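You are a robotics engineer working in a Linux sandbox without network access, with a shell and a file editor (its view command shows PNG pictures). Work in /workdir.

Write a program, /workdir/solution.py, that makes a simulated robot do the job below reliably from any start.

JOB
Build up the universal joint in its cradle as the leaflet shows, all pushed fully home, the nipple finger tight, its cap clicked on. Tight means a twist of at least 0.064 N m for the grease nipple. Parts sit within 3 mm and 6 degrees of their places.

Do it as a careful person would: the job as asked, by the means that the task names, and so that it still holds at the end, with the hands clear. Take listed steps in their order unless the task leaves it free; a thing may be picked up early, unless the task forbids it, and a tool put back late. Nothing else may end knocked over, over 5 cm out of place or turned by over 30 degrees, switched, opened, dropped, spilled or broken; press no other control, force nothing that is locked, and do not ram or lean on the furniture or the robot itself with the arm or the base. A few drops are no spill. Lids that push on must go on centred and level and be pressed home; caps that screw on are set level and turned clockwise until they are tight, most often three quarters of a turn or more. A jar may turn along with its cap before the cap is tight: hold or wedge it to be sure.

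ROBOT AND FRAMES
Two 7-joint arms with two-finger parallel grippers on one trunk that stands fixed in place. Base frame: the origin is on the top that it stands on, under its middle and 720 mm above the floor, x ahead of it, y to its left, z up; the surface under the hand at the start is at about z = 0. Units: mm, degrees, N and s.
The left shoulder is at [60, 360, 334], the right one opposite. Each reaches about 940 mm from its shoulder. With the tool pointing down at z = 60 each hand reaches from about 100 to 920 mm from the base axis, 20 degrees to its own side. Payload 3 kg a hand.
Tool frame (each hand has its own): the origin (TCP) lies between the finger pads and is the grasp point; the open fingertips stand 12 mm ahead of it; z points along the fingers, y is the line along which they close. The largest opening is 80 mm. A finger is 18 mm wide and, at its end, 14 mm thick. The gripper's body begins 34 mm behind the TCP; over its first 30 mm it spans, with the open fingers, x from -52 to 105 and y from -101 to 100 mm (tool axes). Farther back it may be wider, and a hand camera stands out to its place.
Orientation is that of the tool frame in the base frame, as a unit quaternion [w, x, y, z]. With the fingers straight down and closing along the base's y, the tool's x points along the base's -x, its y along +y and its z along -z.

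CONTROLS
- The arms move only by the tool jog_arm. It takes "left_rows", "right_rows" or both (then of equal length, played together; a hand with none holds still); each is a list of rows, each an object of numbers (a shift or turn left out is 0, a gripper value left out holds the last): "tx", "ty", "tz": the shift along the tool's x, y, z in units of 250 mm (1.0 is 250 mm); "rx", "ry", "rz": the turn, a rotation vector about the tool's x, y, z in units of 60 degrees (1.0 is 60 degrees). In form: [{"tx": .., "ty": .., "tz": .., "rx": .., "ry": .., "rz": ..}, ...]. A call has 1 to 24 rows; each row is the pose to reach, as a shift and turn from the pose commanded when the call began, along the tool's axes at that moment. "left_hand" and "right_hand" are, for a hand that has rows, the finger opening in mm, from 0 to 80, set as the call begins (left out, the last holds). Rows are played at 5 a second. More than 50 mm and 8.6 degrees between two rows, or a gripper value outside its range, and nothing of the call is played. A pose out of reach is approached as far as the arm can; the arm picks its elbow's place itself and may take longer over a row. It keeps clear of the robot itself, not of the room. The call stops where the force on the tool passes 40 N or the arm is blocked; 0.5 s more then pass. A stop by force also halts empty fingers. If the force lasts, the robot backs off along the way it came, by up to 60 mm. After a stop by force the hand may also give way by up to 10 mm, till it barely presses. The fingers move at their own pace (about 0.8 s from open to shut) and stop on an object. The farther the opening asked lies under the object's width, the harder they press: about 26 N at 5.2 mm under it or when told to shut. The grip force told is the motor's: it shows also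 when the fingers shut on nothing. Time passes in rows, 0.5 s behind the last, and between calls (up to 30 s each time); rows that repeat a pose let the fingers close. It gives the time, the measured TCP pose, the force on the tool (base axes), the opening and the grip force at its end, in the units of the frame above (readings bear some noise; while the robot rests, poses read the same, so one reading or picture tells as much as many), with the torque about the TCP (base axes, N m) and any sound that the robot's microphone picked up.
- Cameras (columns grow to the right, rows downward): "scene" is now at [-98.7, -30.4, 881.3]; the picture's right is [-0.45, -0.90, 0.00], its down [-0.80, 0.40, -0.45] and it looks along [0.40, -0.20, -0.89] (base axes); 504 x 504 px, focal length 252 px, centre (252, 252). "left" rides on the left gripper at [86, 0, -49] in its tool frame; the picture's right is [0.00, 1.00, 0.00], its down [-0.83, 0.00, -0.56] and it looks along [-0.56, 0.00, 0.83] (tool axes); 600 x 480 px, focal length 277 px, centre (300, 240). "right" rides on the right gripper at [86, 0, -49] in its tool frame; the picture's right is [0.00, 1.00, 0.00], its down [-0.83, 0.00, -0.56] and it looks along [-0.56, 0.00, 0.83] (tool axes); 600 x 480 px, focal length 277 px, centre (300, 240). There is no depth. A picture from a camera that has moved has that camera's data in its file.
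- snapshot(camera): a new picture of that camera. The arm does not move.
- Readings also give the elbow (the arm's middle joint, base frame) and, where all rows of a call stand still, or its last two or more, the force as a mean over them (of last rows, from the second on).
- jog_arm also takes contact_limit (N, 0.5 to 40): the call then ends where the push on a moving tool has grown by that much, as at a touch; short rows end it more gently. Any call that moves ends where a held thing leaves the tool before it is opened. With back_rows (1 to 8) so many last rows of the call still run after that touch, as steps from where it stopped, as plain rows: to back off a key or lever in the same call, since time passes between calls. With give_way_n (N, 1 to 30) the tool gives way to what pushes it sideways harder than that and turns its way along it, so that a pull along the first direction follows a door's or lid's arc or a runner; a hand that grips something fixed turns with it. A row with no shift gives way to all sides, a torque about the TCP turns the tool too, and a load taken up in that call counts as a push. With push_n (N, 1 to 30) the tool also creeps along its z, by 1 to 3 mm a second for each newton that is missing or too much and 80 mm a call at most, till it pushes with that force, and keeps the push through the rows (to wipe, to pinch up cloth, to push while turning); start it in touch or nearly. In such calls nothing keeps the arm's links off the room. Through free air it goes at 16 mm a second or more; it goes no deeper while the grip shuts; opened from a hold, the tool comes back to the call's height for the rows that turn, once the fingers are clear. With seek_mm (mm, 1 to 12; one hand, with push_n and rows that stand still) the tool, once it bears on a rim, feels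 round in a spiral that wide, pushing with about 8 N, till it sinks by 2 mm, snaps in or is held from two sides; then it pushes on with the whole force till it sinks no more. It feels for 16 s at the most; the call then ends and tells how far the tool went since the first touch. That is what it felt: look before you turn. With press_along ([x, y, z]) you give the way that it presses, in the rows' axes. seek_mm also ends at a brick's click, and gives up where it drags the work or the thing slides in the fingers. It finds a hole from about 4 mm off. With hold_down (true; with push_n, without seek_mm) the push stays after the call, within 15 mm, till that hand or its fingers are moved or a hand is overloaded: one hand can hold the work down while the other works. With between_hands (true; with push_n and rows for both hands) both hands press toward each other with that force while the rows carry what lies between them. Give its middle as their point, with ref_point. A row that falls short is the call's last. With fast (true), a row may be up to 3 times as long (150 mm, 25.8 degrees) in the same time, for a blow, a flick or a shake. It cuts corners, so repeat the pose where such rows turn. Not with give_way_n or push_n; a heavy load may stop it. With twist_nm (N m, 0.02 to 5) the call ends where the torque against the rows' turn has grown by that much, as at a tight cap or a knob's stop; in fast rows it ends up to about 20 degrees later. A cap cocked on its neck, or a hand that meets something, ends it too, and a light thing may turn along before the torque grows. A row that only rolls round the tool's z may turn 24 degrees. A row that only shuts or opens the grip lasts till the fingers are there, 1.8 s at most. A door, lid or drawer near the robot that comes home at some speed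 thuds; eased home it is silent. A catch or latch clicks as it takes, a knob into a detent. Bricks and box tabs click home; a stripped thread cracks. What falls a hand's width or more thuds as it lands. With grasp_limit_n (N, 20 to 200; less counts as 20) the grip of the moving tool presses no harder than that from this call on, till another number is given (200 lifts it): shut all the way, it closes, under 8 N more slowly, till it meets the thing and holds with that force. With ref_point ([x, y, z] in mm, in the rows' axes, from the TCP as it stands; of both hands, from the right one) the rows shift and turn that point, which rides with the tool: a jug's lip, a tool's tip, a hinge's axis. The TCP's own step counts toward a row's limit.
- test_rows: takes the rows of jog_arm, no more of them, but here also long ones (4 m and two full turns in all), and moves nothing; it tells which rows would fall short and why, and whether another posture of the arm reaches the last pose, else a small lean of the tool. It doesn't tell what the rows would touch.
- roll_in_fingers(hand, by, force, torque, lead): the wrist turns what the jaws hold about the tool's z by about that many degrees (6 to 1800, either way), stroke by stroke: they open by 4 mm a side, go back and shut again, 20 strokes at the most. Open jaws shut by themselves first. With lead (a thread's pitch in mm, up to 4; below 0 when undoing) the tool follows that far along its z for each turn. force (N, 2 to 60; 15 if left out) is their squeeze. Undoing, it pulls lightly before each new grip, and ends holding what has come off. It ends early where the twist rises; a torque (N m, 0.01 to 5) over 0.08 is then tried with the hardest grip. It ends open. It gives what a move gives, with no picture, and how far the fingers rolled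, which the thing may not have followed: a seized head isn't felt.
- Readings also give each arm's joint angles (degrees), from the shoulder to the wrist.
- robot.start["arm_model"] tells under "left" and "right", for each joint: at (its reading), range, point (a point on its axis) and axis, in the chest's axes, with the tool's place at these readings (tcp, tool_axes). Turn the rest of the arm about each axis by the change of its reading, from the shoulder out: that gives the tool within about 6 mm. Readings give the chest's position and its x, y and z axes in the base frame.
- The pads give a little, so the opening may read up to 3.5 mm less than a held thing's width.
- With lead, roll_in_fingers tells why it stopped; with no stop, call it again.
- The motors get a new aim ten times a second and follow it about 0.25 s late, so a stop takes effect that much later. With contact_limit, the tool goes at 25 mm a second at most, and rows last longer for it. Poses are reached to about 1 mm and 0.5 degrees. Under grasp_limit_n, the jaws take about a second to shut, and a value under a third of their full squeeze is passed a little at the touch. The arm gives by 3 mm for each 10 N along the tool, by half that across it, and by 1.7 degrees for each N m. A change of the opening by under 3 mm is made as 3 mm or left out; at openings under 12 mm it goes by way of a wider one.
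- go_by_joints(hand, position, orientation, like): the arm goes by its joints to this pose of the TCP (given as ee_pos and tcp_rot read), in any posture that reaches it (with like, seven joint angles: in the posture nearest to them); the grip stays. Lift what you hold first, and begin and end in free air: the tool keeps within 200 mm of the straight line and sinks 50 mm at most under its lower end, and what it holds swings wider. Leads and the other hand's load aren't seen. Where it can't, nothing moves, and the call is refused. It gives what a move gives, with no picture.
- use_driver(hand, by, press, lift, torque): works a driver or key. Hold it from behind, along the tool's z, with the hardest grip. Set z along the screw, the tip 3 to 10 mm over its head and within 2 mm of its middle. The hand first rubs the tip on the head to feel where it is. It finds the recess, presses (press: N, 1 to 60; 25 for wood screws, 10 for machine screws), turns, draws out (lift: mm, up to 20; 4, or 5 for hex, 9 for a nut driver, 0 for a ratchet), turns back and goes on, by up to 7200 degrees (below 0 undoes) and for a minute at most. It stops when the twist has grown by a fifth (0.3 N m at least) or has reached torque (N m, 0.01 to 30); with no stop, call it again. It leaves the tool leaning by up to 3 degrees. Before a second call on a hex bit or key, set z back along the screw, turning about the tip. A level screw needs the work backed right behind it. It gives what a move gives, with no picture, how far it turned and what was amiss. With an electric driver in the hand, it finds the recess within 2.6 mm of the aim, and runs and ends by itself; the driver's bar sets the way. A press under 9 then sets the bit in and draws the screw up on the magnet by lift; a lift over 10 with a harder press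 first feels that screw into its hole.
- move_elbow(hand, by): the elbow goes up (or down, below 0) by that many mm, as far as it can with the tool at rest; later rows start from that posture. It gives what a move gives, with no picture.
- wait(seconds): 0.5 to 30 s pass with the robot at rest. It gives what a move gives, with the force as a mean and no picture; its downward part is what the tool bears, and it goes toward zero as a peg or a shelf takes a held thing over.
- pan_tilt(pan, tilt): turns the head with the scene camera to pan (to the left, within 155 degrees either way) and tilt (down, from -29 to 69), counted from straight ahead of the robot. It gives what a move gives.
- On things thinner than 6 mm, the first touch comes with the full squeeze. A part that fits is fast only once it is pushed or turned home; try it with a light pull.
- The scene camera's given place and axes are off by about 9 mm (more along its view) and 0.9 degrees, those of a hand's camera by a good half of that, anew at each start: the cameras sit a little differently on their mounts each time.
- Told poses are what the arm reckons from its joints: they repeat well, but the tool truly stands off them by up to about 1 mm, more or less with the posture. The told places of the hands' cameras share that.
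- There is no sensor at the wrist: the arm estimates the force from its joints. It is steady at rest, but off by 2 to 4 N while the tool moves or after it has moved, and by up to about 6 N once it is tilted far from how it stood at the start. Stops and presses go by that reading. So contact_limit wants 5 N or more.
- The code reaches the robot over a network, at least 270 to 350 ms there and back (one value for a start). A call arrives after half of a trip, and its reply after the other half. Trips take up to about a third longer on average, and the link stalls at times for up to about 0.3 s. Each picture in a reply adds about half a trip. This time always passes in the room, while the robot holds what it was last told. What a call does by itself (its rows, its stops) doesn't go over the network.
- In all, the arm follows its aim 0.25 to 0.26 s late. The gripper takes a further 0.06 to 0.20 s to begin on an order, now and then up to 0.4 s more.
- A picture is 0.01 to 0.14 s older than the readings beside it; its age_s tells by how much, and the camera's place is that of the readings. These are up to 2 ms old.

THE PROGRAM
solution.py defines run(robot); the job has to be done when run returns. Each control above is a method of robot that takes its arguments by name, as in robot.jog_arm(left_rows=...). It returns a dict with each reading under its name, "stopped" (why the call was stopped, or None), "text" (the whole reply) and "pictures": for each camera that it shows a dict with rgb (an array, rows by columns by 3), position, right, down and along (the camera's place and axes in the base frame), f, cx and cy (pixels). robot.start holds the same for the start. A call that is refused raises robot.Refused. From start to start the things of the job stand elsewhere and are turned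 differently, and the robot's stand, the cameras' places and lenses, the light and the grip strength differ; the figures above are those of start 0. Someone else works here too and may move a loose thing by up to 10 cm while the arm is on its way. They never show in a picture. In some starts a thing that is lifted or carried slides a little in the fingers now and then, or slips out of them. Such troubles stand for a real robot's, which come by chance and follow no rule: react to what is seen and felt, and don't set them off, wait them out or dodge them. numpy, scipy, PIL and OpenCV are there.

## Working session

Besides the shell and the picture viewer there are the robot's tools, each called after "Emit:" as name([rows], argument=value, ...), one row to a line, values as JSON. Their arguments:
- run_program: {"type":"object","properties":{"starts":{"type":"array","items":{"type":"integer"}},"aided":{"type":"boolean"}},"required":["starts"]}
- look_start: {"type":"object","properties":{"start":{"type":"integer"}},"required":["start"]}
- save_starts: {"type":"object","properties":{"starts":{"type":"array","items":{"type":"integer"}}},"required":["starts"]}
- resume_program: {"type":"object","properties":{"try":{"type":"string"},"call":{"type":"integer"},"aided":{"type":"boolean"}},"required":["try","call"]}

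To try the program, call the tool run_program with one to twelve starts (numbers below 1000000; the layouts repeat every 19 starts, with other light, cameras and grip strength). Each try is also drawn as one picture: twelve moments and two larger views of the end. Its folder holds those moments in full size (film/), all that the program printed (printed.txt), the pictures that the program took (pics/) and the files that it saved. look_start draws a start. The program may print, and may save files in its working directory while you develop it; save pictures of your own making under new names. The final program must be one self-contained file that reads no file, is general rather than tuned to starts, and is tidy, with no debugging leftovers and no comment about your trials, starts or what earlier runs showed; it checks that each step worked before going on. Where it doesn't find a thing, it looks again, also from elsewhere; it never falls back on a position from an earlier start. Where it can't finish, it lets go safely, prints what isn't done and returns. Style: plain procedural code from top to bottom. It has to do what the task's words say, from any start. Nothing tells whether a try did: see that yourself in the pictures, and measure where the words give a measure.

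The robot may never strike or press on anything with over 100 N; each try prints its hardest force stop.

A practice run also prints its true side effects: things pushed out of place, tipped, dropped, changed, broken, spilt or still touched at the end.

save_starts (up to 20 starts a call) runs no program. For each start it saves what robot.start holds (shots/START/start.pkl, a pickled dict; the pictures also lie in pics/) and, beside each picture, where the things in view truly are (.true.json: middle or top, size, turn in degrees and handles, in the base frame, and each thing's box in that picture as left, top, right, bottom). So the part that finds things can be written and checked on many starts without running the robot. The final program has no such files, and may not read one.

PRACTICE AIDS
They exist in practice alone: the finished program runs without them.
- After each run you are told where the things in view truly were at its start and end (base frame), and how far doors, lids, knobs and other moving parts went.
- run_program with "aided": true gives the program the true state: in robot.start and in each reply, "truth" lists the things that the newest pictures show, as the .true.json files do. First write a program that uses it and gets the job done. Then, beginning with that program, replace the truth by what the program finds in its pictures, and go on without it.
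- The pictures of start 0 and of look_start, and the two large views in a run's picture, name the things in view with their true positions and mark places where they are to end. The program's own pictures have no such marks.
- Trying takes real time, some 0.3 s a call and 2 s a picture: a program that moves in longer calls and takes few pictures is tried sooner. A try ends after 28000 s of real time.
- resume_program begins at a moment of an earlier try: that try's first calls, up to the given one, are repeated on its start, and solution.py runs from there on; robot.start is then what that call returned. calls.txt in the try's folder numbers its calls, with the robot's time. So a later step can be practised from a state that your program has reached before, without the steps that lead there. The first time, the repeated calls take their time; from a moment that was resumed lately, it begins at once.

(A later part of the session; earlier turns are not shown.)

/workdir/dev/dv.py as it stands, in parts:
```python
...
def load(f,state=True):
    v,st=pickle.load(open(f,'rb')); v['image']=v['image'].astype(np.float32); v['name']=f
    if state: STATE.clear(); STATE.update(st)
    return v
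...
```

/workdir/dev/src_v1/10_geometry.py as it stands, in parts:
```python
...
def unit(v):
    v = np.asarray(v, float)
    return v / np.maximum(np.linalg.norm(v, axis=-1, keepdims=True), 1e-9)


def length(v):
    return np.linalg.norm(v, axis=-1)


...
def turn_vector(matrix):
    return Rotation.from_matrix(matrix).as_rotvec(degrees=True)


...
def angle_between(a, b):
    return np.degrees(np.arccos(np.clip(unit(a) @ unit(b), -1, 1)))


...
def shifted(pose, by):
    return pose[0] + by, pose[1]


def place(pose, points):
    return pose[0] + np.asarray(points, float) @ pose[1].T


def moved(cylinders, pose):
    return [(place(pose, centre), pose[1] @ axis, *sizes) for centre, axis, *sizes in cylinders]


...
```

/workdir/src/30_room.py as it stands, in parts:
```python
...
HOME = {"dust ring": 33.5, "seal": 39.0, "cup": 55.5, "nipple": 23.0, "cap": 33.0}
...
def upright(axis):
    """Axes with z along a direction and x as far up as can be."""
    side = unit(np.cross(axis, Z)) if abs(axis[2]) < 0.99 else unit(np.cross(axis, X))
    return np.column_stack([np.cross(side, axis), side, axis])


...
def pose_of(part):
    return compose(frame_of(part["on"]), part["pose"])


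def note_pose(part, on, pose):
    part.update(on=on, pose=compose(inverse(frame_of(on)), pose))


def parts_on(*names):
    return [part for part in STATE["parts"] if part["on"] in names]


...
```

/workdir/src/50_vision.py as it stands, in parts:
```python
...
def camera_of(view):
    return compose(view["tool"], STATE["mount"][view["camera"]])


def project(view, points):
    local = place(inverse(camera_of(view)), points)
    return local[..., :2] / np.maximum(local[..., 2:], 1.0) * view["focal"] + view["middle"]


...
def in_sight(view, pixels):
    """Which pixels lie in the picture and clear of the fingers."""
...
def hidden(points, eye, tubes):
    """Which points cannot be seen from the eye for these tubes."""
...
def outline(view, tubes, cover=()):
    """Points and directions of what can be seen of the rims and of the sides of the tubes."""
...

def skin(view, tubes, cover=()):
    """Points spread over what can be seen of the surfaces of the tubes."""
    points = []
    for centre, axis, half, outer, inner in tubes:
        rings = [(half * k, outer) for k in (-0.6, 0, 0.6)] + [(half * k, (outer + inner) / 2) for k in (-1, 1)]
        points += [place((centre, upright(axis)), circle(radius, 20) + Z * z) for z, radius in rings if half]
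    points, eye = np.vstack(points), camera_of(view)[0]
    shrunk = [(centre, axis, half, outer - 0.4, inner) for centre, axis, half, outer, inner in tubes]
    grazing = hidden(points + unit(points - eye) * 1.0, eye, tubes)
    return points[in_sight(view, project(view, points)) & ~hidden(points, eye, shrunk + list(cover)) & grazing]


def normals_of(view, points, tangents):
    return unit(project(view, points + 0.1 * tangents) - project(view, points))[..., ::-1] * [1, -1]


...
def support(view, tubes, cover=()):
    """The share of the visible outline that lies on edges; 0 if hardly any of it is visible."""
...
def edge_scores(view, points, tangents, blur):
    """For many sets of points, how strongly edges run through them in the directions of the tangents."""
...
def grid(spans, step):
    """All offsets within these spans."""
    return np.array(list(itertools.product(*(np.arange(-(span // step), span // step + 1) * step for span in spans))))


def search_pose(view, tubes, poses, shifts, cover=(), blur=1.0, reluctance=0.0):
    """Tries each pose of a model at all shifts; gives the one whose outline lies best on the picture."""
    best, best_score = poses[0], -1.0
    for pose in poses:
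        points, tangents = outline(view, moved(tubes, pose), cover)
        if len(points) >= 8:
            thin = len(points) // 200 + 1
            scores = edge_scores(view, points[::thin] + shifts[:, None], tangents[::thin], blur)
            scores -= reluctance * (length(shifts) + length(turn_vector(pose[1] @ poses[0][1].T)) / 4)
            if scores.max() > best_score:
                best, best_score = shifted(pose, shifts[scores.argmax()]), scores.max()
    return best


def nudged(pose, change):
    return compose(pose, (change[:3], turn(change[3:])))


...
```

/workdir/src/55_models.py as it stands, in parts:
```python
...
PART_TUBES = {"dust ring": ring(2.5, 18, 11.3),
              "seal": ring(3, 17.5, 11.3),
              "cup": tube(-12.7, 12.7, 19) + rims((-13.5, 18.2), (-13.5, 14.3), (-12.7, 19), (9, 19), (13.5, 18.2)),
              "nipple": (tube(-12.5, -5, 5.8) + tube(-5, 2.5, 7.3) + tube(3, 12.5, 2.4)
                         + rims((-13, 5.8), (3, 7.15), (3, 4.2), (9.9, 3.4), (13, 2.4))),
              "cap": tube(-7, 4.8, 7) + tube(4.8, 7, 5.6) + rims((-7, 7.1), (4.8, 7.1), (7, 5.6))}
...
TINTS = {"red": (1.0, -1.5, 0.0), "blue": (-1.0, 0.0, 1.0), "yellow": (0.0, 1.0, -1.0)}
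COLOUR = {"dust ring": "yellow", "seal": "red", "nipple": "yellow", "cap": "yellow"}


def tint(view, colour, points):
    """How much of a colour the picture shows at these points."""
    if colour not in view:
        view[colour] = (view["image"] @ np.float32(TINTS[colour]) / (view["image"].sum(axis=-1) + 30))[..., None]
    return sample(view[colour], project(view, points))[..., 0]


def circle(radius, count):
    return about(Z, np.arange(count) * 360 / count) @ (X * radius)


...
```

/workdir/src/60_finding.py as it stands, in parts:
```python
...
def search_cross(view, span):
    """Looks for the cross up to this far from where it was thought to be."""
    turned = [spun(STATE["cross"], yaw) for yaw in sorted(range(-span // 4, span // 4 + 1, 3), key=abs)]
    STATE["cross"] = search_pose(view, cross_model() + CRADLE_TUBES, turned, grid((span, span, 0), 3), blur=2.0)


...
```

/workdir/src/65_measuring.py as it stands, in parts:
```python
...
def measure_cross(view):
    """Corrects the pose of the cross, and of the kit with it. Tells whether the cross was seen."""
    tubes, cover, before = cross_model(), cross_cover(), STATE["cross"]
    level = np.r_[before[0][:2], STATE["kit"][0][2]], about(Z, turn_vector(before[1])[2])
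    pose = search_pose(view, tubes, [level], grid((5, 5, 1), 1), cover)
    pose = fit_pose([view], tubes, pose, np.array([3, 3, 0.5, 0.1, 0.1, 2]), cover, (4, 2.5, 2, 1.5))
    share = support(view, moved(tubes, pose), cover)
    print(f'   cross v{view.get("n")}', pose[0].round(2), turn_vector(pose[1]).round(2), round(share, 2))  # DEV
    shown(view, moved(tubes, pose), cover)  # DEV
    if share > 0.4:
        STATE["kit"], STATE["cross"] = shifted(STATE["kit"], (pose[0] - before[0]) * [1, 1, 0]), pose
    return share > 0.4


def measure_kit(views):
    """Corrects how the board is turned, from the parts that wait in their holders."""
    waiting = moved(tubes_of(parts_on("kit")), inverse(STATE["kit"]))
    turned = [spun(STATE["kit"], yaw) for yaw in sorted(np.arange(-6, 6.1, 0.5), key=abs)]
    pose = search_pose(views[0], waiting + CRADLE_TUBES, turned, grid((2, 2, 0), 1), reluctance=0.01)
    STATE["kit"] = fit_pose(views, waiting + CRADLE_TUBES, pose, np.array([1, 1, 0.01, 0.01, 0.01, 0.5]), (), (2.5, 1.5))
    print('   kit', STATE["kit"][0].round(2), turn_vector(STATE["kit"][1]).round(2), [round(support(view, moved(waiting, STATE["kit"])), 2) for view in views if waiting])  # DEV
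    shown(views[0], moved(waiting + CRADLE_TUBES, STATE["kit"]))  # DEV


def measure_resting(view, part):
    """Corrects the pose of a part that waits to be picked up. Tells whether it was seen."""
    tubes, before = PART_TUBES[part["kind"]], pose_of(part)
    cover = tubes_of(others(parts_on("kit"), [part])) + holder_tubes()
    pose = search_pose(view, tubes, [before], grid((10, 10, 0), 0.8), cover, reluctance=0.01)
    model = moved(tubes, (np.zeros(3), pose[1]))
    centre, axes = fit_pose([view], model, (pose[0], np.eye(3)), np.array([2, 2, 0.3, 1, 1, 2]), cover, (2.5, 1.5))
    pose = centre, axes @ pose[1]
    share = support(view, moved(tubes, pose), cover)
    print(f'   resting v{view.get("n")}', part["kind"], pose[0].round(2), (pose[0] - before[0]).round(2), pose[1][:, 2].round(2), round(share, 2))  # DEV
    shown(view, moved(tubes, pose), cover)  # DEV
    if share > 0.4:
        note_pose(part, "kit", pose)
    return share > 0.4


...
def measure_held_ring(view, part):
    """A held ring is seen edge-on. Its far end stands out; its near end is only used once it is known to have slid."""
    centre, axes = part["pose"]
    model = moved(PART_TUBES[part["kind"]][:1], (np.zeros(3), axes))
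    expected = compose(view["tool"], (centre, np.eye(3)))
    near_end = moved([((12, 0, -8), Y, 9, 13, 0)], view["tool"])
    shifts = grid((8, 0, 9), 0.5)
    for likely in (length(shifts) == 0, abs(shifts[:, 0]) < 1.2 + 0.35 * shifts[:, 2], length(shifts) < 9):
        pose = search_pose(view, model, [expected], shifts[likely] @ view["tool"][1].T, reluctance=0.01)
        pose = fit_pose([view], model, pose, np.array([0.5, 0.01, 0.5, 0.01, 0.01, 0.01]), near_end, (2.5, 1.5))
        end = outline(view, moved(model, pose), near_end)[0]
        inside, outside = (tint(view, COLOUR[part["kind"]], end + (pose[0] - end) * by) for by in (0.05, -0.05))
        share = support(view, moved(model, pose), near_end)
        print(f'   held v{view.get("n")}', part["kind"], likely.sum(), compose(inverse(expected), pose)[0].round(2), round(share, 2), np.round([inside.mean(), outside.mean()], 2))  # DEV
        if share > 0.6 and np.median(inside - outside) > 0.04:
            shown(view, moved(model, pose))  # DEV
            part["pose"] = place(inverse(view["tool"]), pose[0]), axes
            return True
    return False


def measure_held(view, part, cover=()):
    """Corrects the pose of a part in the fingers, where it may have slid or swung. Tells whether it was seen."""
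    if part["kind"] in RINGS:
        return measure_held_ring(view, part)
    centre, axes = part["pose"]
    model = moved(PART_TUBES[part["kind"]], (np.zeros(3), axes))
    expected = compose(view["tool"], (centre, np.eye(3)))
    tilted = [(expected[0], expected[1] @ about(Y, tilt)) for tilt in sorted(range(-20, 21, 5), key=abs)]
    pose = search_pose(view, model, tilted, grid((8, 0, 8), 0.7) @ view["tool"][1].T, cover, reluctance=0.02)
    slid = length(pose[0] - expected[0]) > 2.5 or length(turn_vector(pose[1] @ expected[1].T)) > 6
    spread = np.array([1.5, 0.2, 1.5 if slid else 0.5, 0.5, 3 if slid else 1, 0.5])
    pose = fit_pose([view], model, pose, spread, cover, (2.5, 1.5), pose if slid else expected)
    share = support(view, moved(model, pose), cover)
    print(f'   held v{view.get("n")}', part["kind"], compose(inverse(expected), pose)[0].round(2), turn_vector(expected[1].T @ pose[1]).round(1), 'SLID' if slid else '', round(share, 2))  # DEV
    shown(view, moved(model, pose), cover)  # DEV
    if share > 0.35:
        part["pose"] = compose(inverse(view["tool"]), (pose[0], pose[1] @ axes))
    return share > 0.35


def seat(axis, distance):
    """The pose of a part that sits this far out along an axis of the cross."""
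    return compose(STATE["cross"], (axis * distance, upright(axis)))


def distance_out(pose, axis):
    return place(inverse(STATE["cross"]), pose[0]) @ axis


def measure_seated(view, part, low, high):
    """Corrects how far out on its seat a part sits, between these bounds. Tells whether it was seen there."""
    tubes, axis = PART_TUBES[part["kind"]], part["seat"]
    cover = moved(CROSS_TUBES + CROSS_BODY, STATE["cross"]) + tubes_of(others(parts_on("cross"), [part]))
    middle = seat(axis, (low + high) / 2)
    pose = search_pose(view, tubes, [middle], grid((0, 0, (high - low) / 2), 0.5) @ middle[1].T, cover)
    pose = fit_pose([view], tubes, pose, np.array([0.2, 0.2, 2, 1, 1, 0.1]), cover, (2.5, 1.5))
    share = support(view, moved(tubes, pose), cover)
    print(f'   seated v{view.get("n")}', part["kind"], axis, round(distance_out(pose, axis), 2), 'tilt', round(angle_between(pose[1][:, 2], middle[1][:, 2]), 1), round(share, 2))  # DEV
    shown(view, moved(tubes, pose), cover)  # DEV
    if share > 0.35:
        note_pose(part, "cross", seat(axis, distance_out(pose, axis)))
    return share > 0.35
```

View /workdir/m1.png

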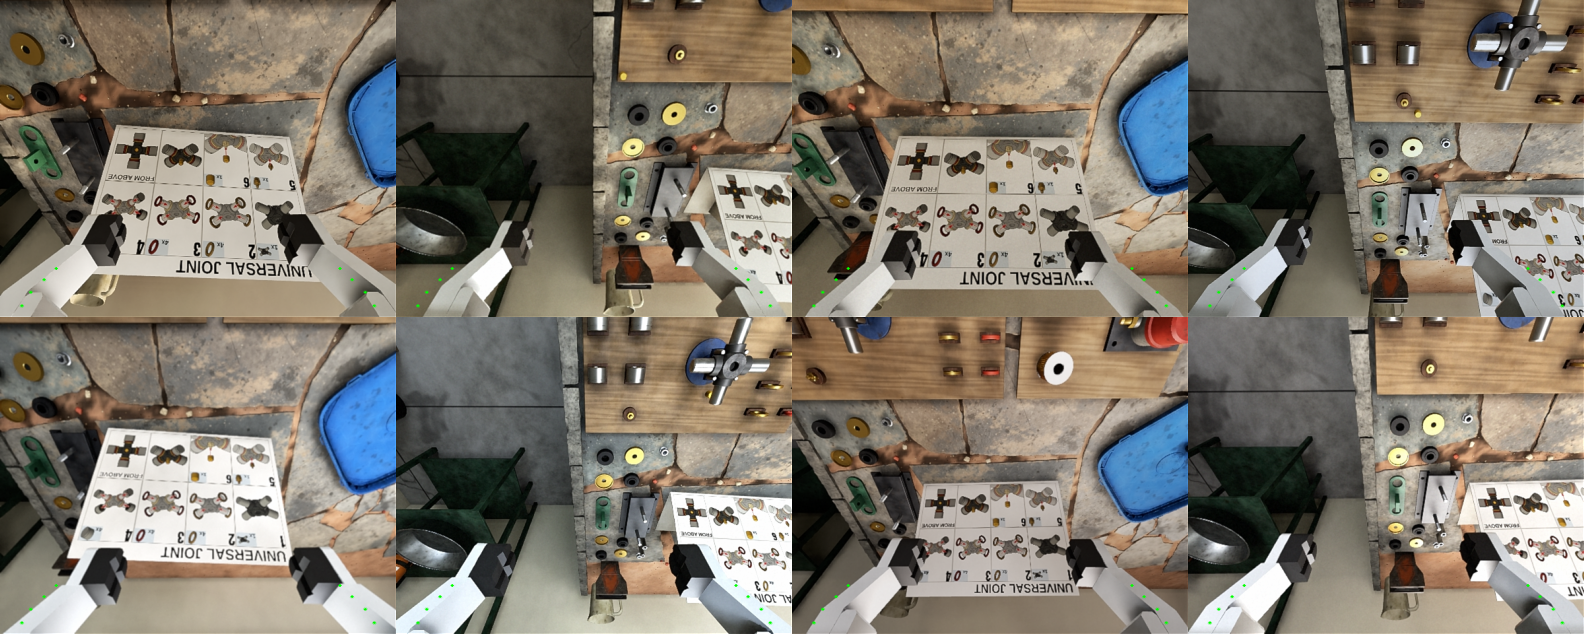

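```bash
cd /workdir; cat > dev/ed.py <<'EOF'
def rep(f,*pairs):
    p='/workdir/src/'+f; s=open(p).read()
    for a,b in zip(pairs[::2],pairs[1::2]):
        assert s.count(a)==1,(f,s.count(a),a)
        s=s.replace(a,b)
    open(p,'w').write(s)
def cut(f,start,end,new):
    p='/workdir/src/'+f; s=open(p).read()
    assert s.count(start)==1,(f,s.count(start),start)
    i=s.index(start); j=s.index(end,i+1) if end else len(s)
    open(p,'w').write(s[:i]+new+s[j:])
EOF
python3 - <<'EOF'
exec(open('/workdir/dev/ed.py').read())
cut('50_vision.py','def skin(','def normals_of(','''def silhouette(view, tubes, cover=()):
    """Points that show inside the shape of a part, and points that show just round it."""
    eye, centre = camera_of(view)[0], np.mean([piece[0] for piece in tubes], axis=0)
    size = max(length(middle - centre) + np.hypot(half, outer) for middle, _, half, outer, _ in tubes) + 5
    points = place((centre, upright(unit(centre - eye))), grid((size, size, 0), size / 14))
    points = points[in_sight(view, project(view, points))]
    inside, near, around = (hidden(2 * points - eye, eye, [(middle, axis, half + by, outer + by, inner and inner - by)
                                                           for middle, axis, half, outer, inner in tubes if half])
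                            for by in (-0.3, 1.5, 5))
    if cover:
        inside &= ~hidden(points + unit(eye - centre) * (size - 5) * 0.8, eye, cover)
    return points[inside], points[around & ~near]


''')
cut('50_vision.py','def search_pose(','def nudged(','''def search_pose(view, tubes, poses, shifts, cover=(), blur=1.0, reluctance=0.0, kind=None):
    """Tries each pose of a model at all shifts. Gives the one that matches the picture best, and its score.

    With the kind of a part, its colour counts as well as its outline.
    """
    best, best_score = poses[0], -1.0
    for pose in poses:
        points, tangents = outline(view, moved(tubes, pose), cover)
        if len(points) >= 8:
            thin = len(points) // 200 + 1
            scores = edge_scores(view, points[::thin] + shifts[:, None], tangents[::thin], blur)
            scores -= reluctance * (length(shifts) + length(turn_vector(pose[1] @ poses[0][1].T)) / 4)
            if kind in COLOUR:
                scores += 0.5 * colour_contrast(view, kind, pose, cover, shifts)
            if scores.max() > best_score:
                best, best_score = shifted(pose, shifts[scores.argmax()]), scores.max()
    return best, best_score


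''')
rep('55_models.py','''COLOUR = {"dust ring": "yellow", "seal": "red", "nipple": "yellow", "cap": "yellow"}
''','''COLOUR = {"dust ring": "yellow", "seal": "red", "nipple": "yellow", "cap": "yellow"}
TINT_RANGE = {"yellow": (0.09, 0.19), "red": (-0.05, 0.15)}
''','''def circle(radius, count):''','''def colour_contrast(view, kind, pose, cover=(), shifts=np.zeros((1, 3))):
    """For each shift of a part, by how much (up to 1) it has more of its colour than what lies round it."""
    shares = []
    for points in silhouette(view, moved(PART_TUBES[kind], pose), cover):
        tints = tint(view, COLOUR[kind], points[::len(points) // 80 + 1] + shifts[:, None]) if len(points) else [[0]]
        shares.append(np.interp(tints, TINT_RANGE[COLOUR[kind]], (0, 1)).mean(axis=1))
    return shares[0] - shares[1]


def is_seen(view, kind, pose, cover=()):
    """Whether a picture shows a part in this pose, by its outline and its colour."""
    share = support(view, moved(PART_TUBES[kind], pose), cover)
    contrast = colour_contrast(view, kind, pose, cover)[0] if kind in COLOUR else 1
    print(f'      support {share:.2f} contrast {contrast:.2f}')  # DEV
    shown(view, moved(PART_TUBES[kind], pose), cover)  # DEV
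    return share > 0.4 and contrast > 0.25


def circle(radius, count):''')
rep('60_finding.py','grid((span, span, 0), 3), blur=2.0)','grid((span, span, 0), 3), blur=2.0)[0]')
rep('65_measuring.py','grid((5, 5, 1), 1), cover)','grid((5, 5, 1), 1), cover)[0]',
'grid((2, 2, 0), 1), reluctance=0.01)','grid((2, 2, 0), 1), reluctance=0.002)[0]',
'grid((10, 10, 0), 0.8), cover, reluctance=0.01)','grid((10, 10, 0), 0.8), cover, reluctance=0.01, kind=part["kind"])[0]',
'''    share = support(view, moved(tubes, pose), cover)
    print(f'   resting v{view.get("n")}', part["kind"], pose[0].round(2), (pose[0] - before[0]).round(2), pose[1][:, 2].round(2), round(share, 2))  # DEV
    shown(view, moved(tubes, pose), cover)  # DEV
    if share > 0.4:
        note_pose(part, "kit", pose)
    return share > 0.4
''','''    print(f'   resting v{view.get("n")}', part["kind"], pose[0].round(2), (pose[0] - before[0]).round(2), pose[1][:, 2].round(2), end='')  # DEV
    seen = is_seen(view, part["kind"], pose, cover)
    if seen:
        note_pose(part, "kit", pose)
    return seen
''',
'view["tool"][1].T, reluctance=0.01)','view["tool"][1].T, reluctance=0.01)[0]',
'cover, reluctance=0.02)','cover, reluctance=0.02)[0]',
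'''grid((0, 0, (high - low) / 2), 0.5) @ middle[1].T, cover)''','''grid((0, 0, (high - low) / 2), 0.5) @ middle[1].T, cover, kind=part["kind"])[0]''',
'''    share = support(view, moved(tubes, pose), cover)
    print(f'   seated v{view.get("n")}', part["kind"], axis, round(distance_out(pose, axis), 2), 'tilt', round(angle_between(pose[1][:, 2], middle[1][:, 2]), 1), round(share, 2))  # DEV
    shown(view, moved(tubes, pose), cover)  # DEV
    if share > 0.35:
        note_pose(part, "cross", seat(axis, distance_out(pose, axis)))
    return share > 0.35''','''    print(f'   seated v{view.get("n")}', part["kind"], axis, round(distance_out(pose, axis), 2), 'tilt', round(angle_between(pose[1][:, 2], middle[1][:, 2]), 1), end='')  # DEV
    seen = is_seen(view, part["kind"], pose, cover)
    if seen:
        note_pose(part, "cross", seat(axis, distance_out(pose, axis)))
    return seen
''')
EOF
cat > dev/t_col.py <<'EOF'
exec(open('/workdir/dev/dv.py').read())
import re
shown=lambda *a:None
for d in sorted(sum((glob.glob('/workdir/runs/'+a) for a in sys.argv[1:]),[])):
    txt=open(d+'/printed.txt').read(); print(d)
    for m in re.finditer(r'(resting|seated) v(\d+) (dust ring|seal|cup|nipple|cap) \[([^\]]*)\] (\S*)',txt):
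        v=load(f'{d}/v{int(m[2]):03d}.pkl'); kind=m[3]; c=np.array(m[4].split(),float)
        if m[1]=='resting':
            part=min([p for p in parts_on('kit') if p['kind']==kind],key=lambda p:length(pose_of(p)[0]-c)); measure_resting(v,part)
        else:
            part=[p for p in parts_on('cross') if p['kind']==kind and p['seat']@c>.5][0]
            so=sys.stdout; sys.stdout=open(os.devnull,'w'); measure_cross(v); sys.stdout=so
            print('was',m[5],end='');measure_seated(v,part,HOME[kind]-1.5,max(float(m[5])+5,HOME[kind]+25))
EOF
python3 dev/t_col.py '022*' '017*'
```

```text
/workdir/runs/017_start3
   resting v9 dust ring [429.73 -36.78  32.76] [ 1.47  1.56 -0.04] [ 1.   -0.    0.01]      support 0.98 contrast 0.90
   resting v15 dust ring [371.92 -37.12  32.83] [ 0.12 -0.5  -0.05] [ 1. -0. -0.]      support 0.97 contrast 0.91
/workdir/runs/022_start10
   resting v9 dust ring [371.06 -85.8   33.04] [ 0.51  0.75 -0.07] [ 1.  0. -0.]      support 0.91 contrast 0.94
was 54.16   seated v12 dust ring [-1. -0. -0.] 54.18 tilt 0.5      support 0.83 contrast 0.87
was 32.77   seated v14 dust ring [-1. -0. -0.] 32.77 tilt 0.5      support 0.76 contrast 0.41
was 32.97   seated v15 dust ring [-1. -0. -0.] 32.98 tilt 0.4      support 0.81 contrast 0.62
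   resting v16 seal [371.15  -6.11  32.55] [-0.87 -0.17 -0.08] [ 1. -0. -0.]      support 0.85 contrast 0.75
   resting v21 seal [370.78  -6.97  32.46] [ 0.23 -1.15 -0.09] [ 1.   -0.03 -0.01]      support 0.90 contrast 0.74
was 57.04   seated v24 seal [-1. -0. -0.] 57.05 tilt 0.2      support 0.85 contrast 0.93
was 38.08   seated v26 seal [-1. -0. -0.] 38.07 tilt 0.6      support 0.92 contrast 0.80
was 38.35   seated v27 seal [-1. -0. -0.] 38.35 tilt 0.4      support 0.89 contrast 0.62
   resting v28 cup [ 265.6  -383.73   33.78] [ 0.52  0.69 -0.37] [1.   0.   0.04]      support 0.81 contrast 1.00
was 56.53   seated v31 cup [-1. -0. -0.] 56.59 tilt 0.2      support 0.84 contrast 1.00
was 56.23   seated v32 cup [-1. -0. -0.] 56.22 tilt 0.4      support 0.81 contrast 1.00
   resting v33 nipple [ 434.58 -386.35   33.  ] [-0.27 -0.56 -0.01] [-0. -0.  1.]      support 0.86 contrast 0.98
was 30.09   seated v36 nipple [0. 0. 1.] 29.52 tilt 0.2      support 0.85 contrast 0.97
was 28.1   seated v37 nipple [0. 0. 1.] 28.09 tilt 0.3      support 0.92 contrast 0.96
was 23.23   seated v39 nipple [0. 0. 1.] 23.2 tilt 0.5      support 0.93 contrast 0.68
was 56.04   seated v40 cup [-1. -0. -0.] 56.03 tilt 0.4      support 0.82 contrast 1.00
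   resting v41 cap [ 498.82 -458.23    6.91] [-1.39 -3.2  -0.04] [-0. -0.  1.]      support 0.89 contrast 1.00
was 33.85   seated v44 cap [0. 0. 1.] 33.82 tilt 0.2      support 0.85 contrast 1.00
was 55.91   seated v45 cup [-1. -0. -0.] 55.9 tilt 0.6      support 0.82 contrast 1.00
/workdir/runs/022_start2
   resting v13 dust ring [ 416.01 -117.71   33.17] [ 0.97 -1.75  0.04] [ 1.    0.   -0.01]      support 0.68 contrast 0.91
/workdir/runs/022_start3
   resting v9 dust ring [429.69 -37.02  33.14] [ 0.73  0.21 -0.08] [ 1.   -0.01 -0.  ]      support 0.94 contrast 0.93
was 52.66   seated v12 dust ring [-1. -0. -0.] 52.68 tilt 0.1      support 0.95 contrast 0.83
was 32.66   seated v14 dust ring [-1. -0. -0.] 32.67 tilt 0.4      support 0.76 contrast 0.44
was 32.85   seated v15 dust ring [-1. -0. -0.] 32.85 tilt 0.1      support 0.85 contrast 0.54
   resting v16 seal [429.7   42.66  32.54] [-0.   -0.57 -0.11] [ 1.   -0.02 -0.  ]      support 0.90 contrast 0.79
   resting v17 seal [429.17  42.77  32.57] [-0.62  0.05  0.02] [ 1.    0.   -0.01]      support 0.88 contrast 0.69
   resting v18 seal [429.17  42.26  32.59] [ 0.   -0.51  0.01] [ 1.    0.   -0.01]      support 0.87 contrast 0.80
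was 56.95   seated v21 seal [-1. -0. -0.] 56.93 tilt 0.1      support 0.85 contrast 0.95
was 37.6   seated v23 seal [-1. -0. -0.] 37.6 tilt 0.2      support 1.00 contrast 0.40
was 39.61   seated v24 seal [-1. -0. -0.] 39.61 tilt 0.1      support 0.62 contrast 0.81
   resting v25 cup [ 266.42 -334.11   34.7 ] [0.86 0.59 0.11] [ 1. -0.  0.]      support 0.78 contrast 1.00
was 56.05   seated v28 cup [-1. -0. -0.] 56.02 tilt 1.6      support 0.85 contrast 1.00
was 55.9   seated v29 cup [-1. -0. -0.] 55.9 tilt 0.1      support 0.83 contrast 1.00
   resting v30 nipple [ 436.23 -335.6    33.46] [ 0.77  0.4  -0.  ] [ 0. -0.  1.]      support 0.79 contrast 0.74
was 28.09   seated v33 nipple [0. 0. 1.] 28.08 tilt 0.3      support 0.90 contrast 0.93
was 27.91   seated v34 nipple [0. 0. 1.] 27.9 tilt 0.1      support 0.90 contrast 0.96
was 23.21   seated v36 nipple [0. 0. 1.] 23.21 tilt 0.2      support 0.91 contrast 0.70
was 55.55   seated v37 cup [-1. -0. -0.] 55.56 tilt 0.4      support 0.90 contrast 1.00
   resting v38 cap [ 181.44 -316.6     7.59] [-1.45 -0.85 -0.04] [-0.    0.01  1.  ]      support 0.87 contrast 0.98
was 33.26   seated v41 cap [0. 0. 1.] 33.25 tilt 0.1      support 0.84 contrast 0.70
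was 55.33   seated v42 cup [-1. -0. -0.] 55.34 tilt 1.1      support 0.89 contrast 1.00
/workdir/runs/022_start4
   resting v13 dust ring [ 415.39 -171.29   33.11] [ 4.23 -4.49 -0.06] [ 1.   -0.03 -0.02]      support 0.65 contrast 0.89
was 53.47   seated v18 dust ring [-1. -0. -0.] 53.46 tilt 0.9      support 0.91 contrast 0.82
was 32.61   seated v20 dust ring [-1. -0. -0.] 32.49 tilt 0.1      support 0.75 contrast 0.44
was 32.96   seated v21 dust ring [-1. -0. -0.] 32.96 tilt 0.6      support 0.88 contrast 0.56
   resting v22 seal [416.65 -90.69  32.55] [ 4.46 -3.79 -0.01] [ 1.   -0.01 -0.02]      support 0.77 contrast 0.78
   resting v24 seal [411.39 -96.72  32.57] [ 2.3  -9.76 -0.01] [1.   0.01 0.01]      support 0.69 contrast 0.67
   resting v25 seal [414.24 -88.73  32.52] [ 3.7   6.62 -0.  ] [ 1.   -0.    0.03]      support 0.75 contrast 0.34
   resting v26 seal [415.03 -85.35  32.51] [ 0.79  3.38 -0.01] [ 1.   -0.    0.03]      support 0.63 contrast 0.31
   resting v27 seal [415.43 -80.12  32.49] [ 0.48  7.46 -0.01] [ 1.   -0.01  0.02]      support 0.44 contrast 0.27
```

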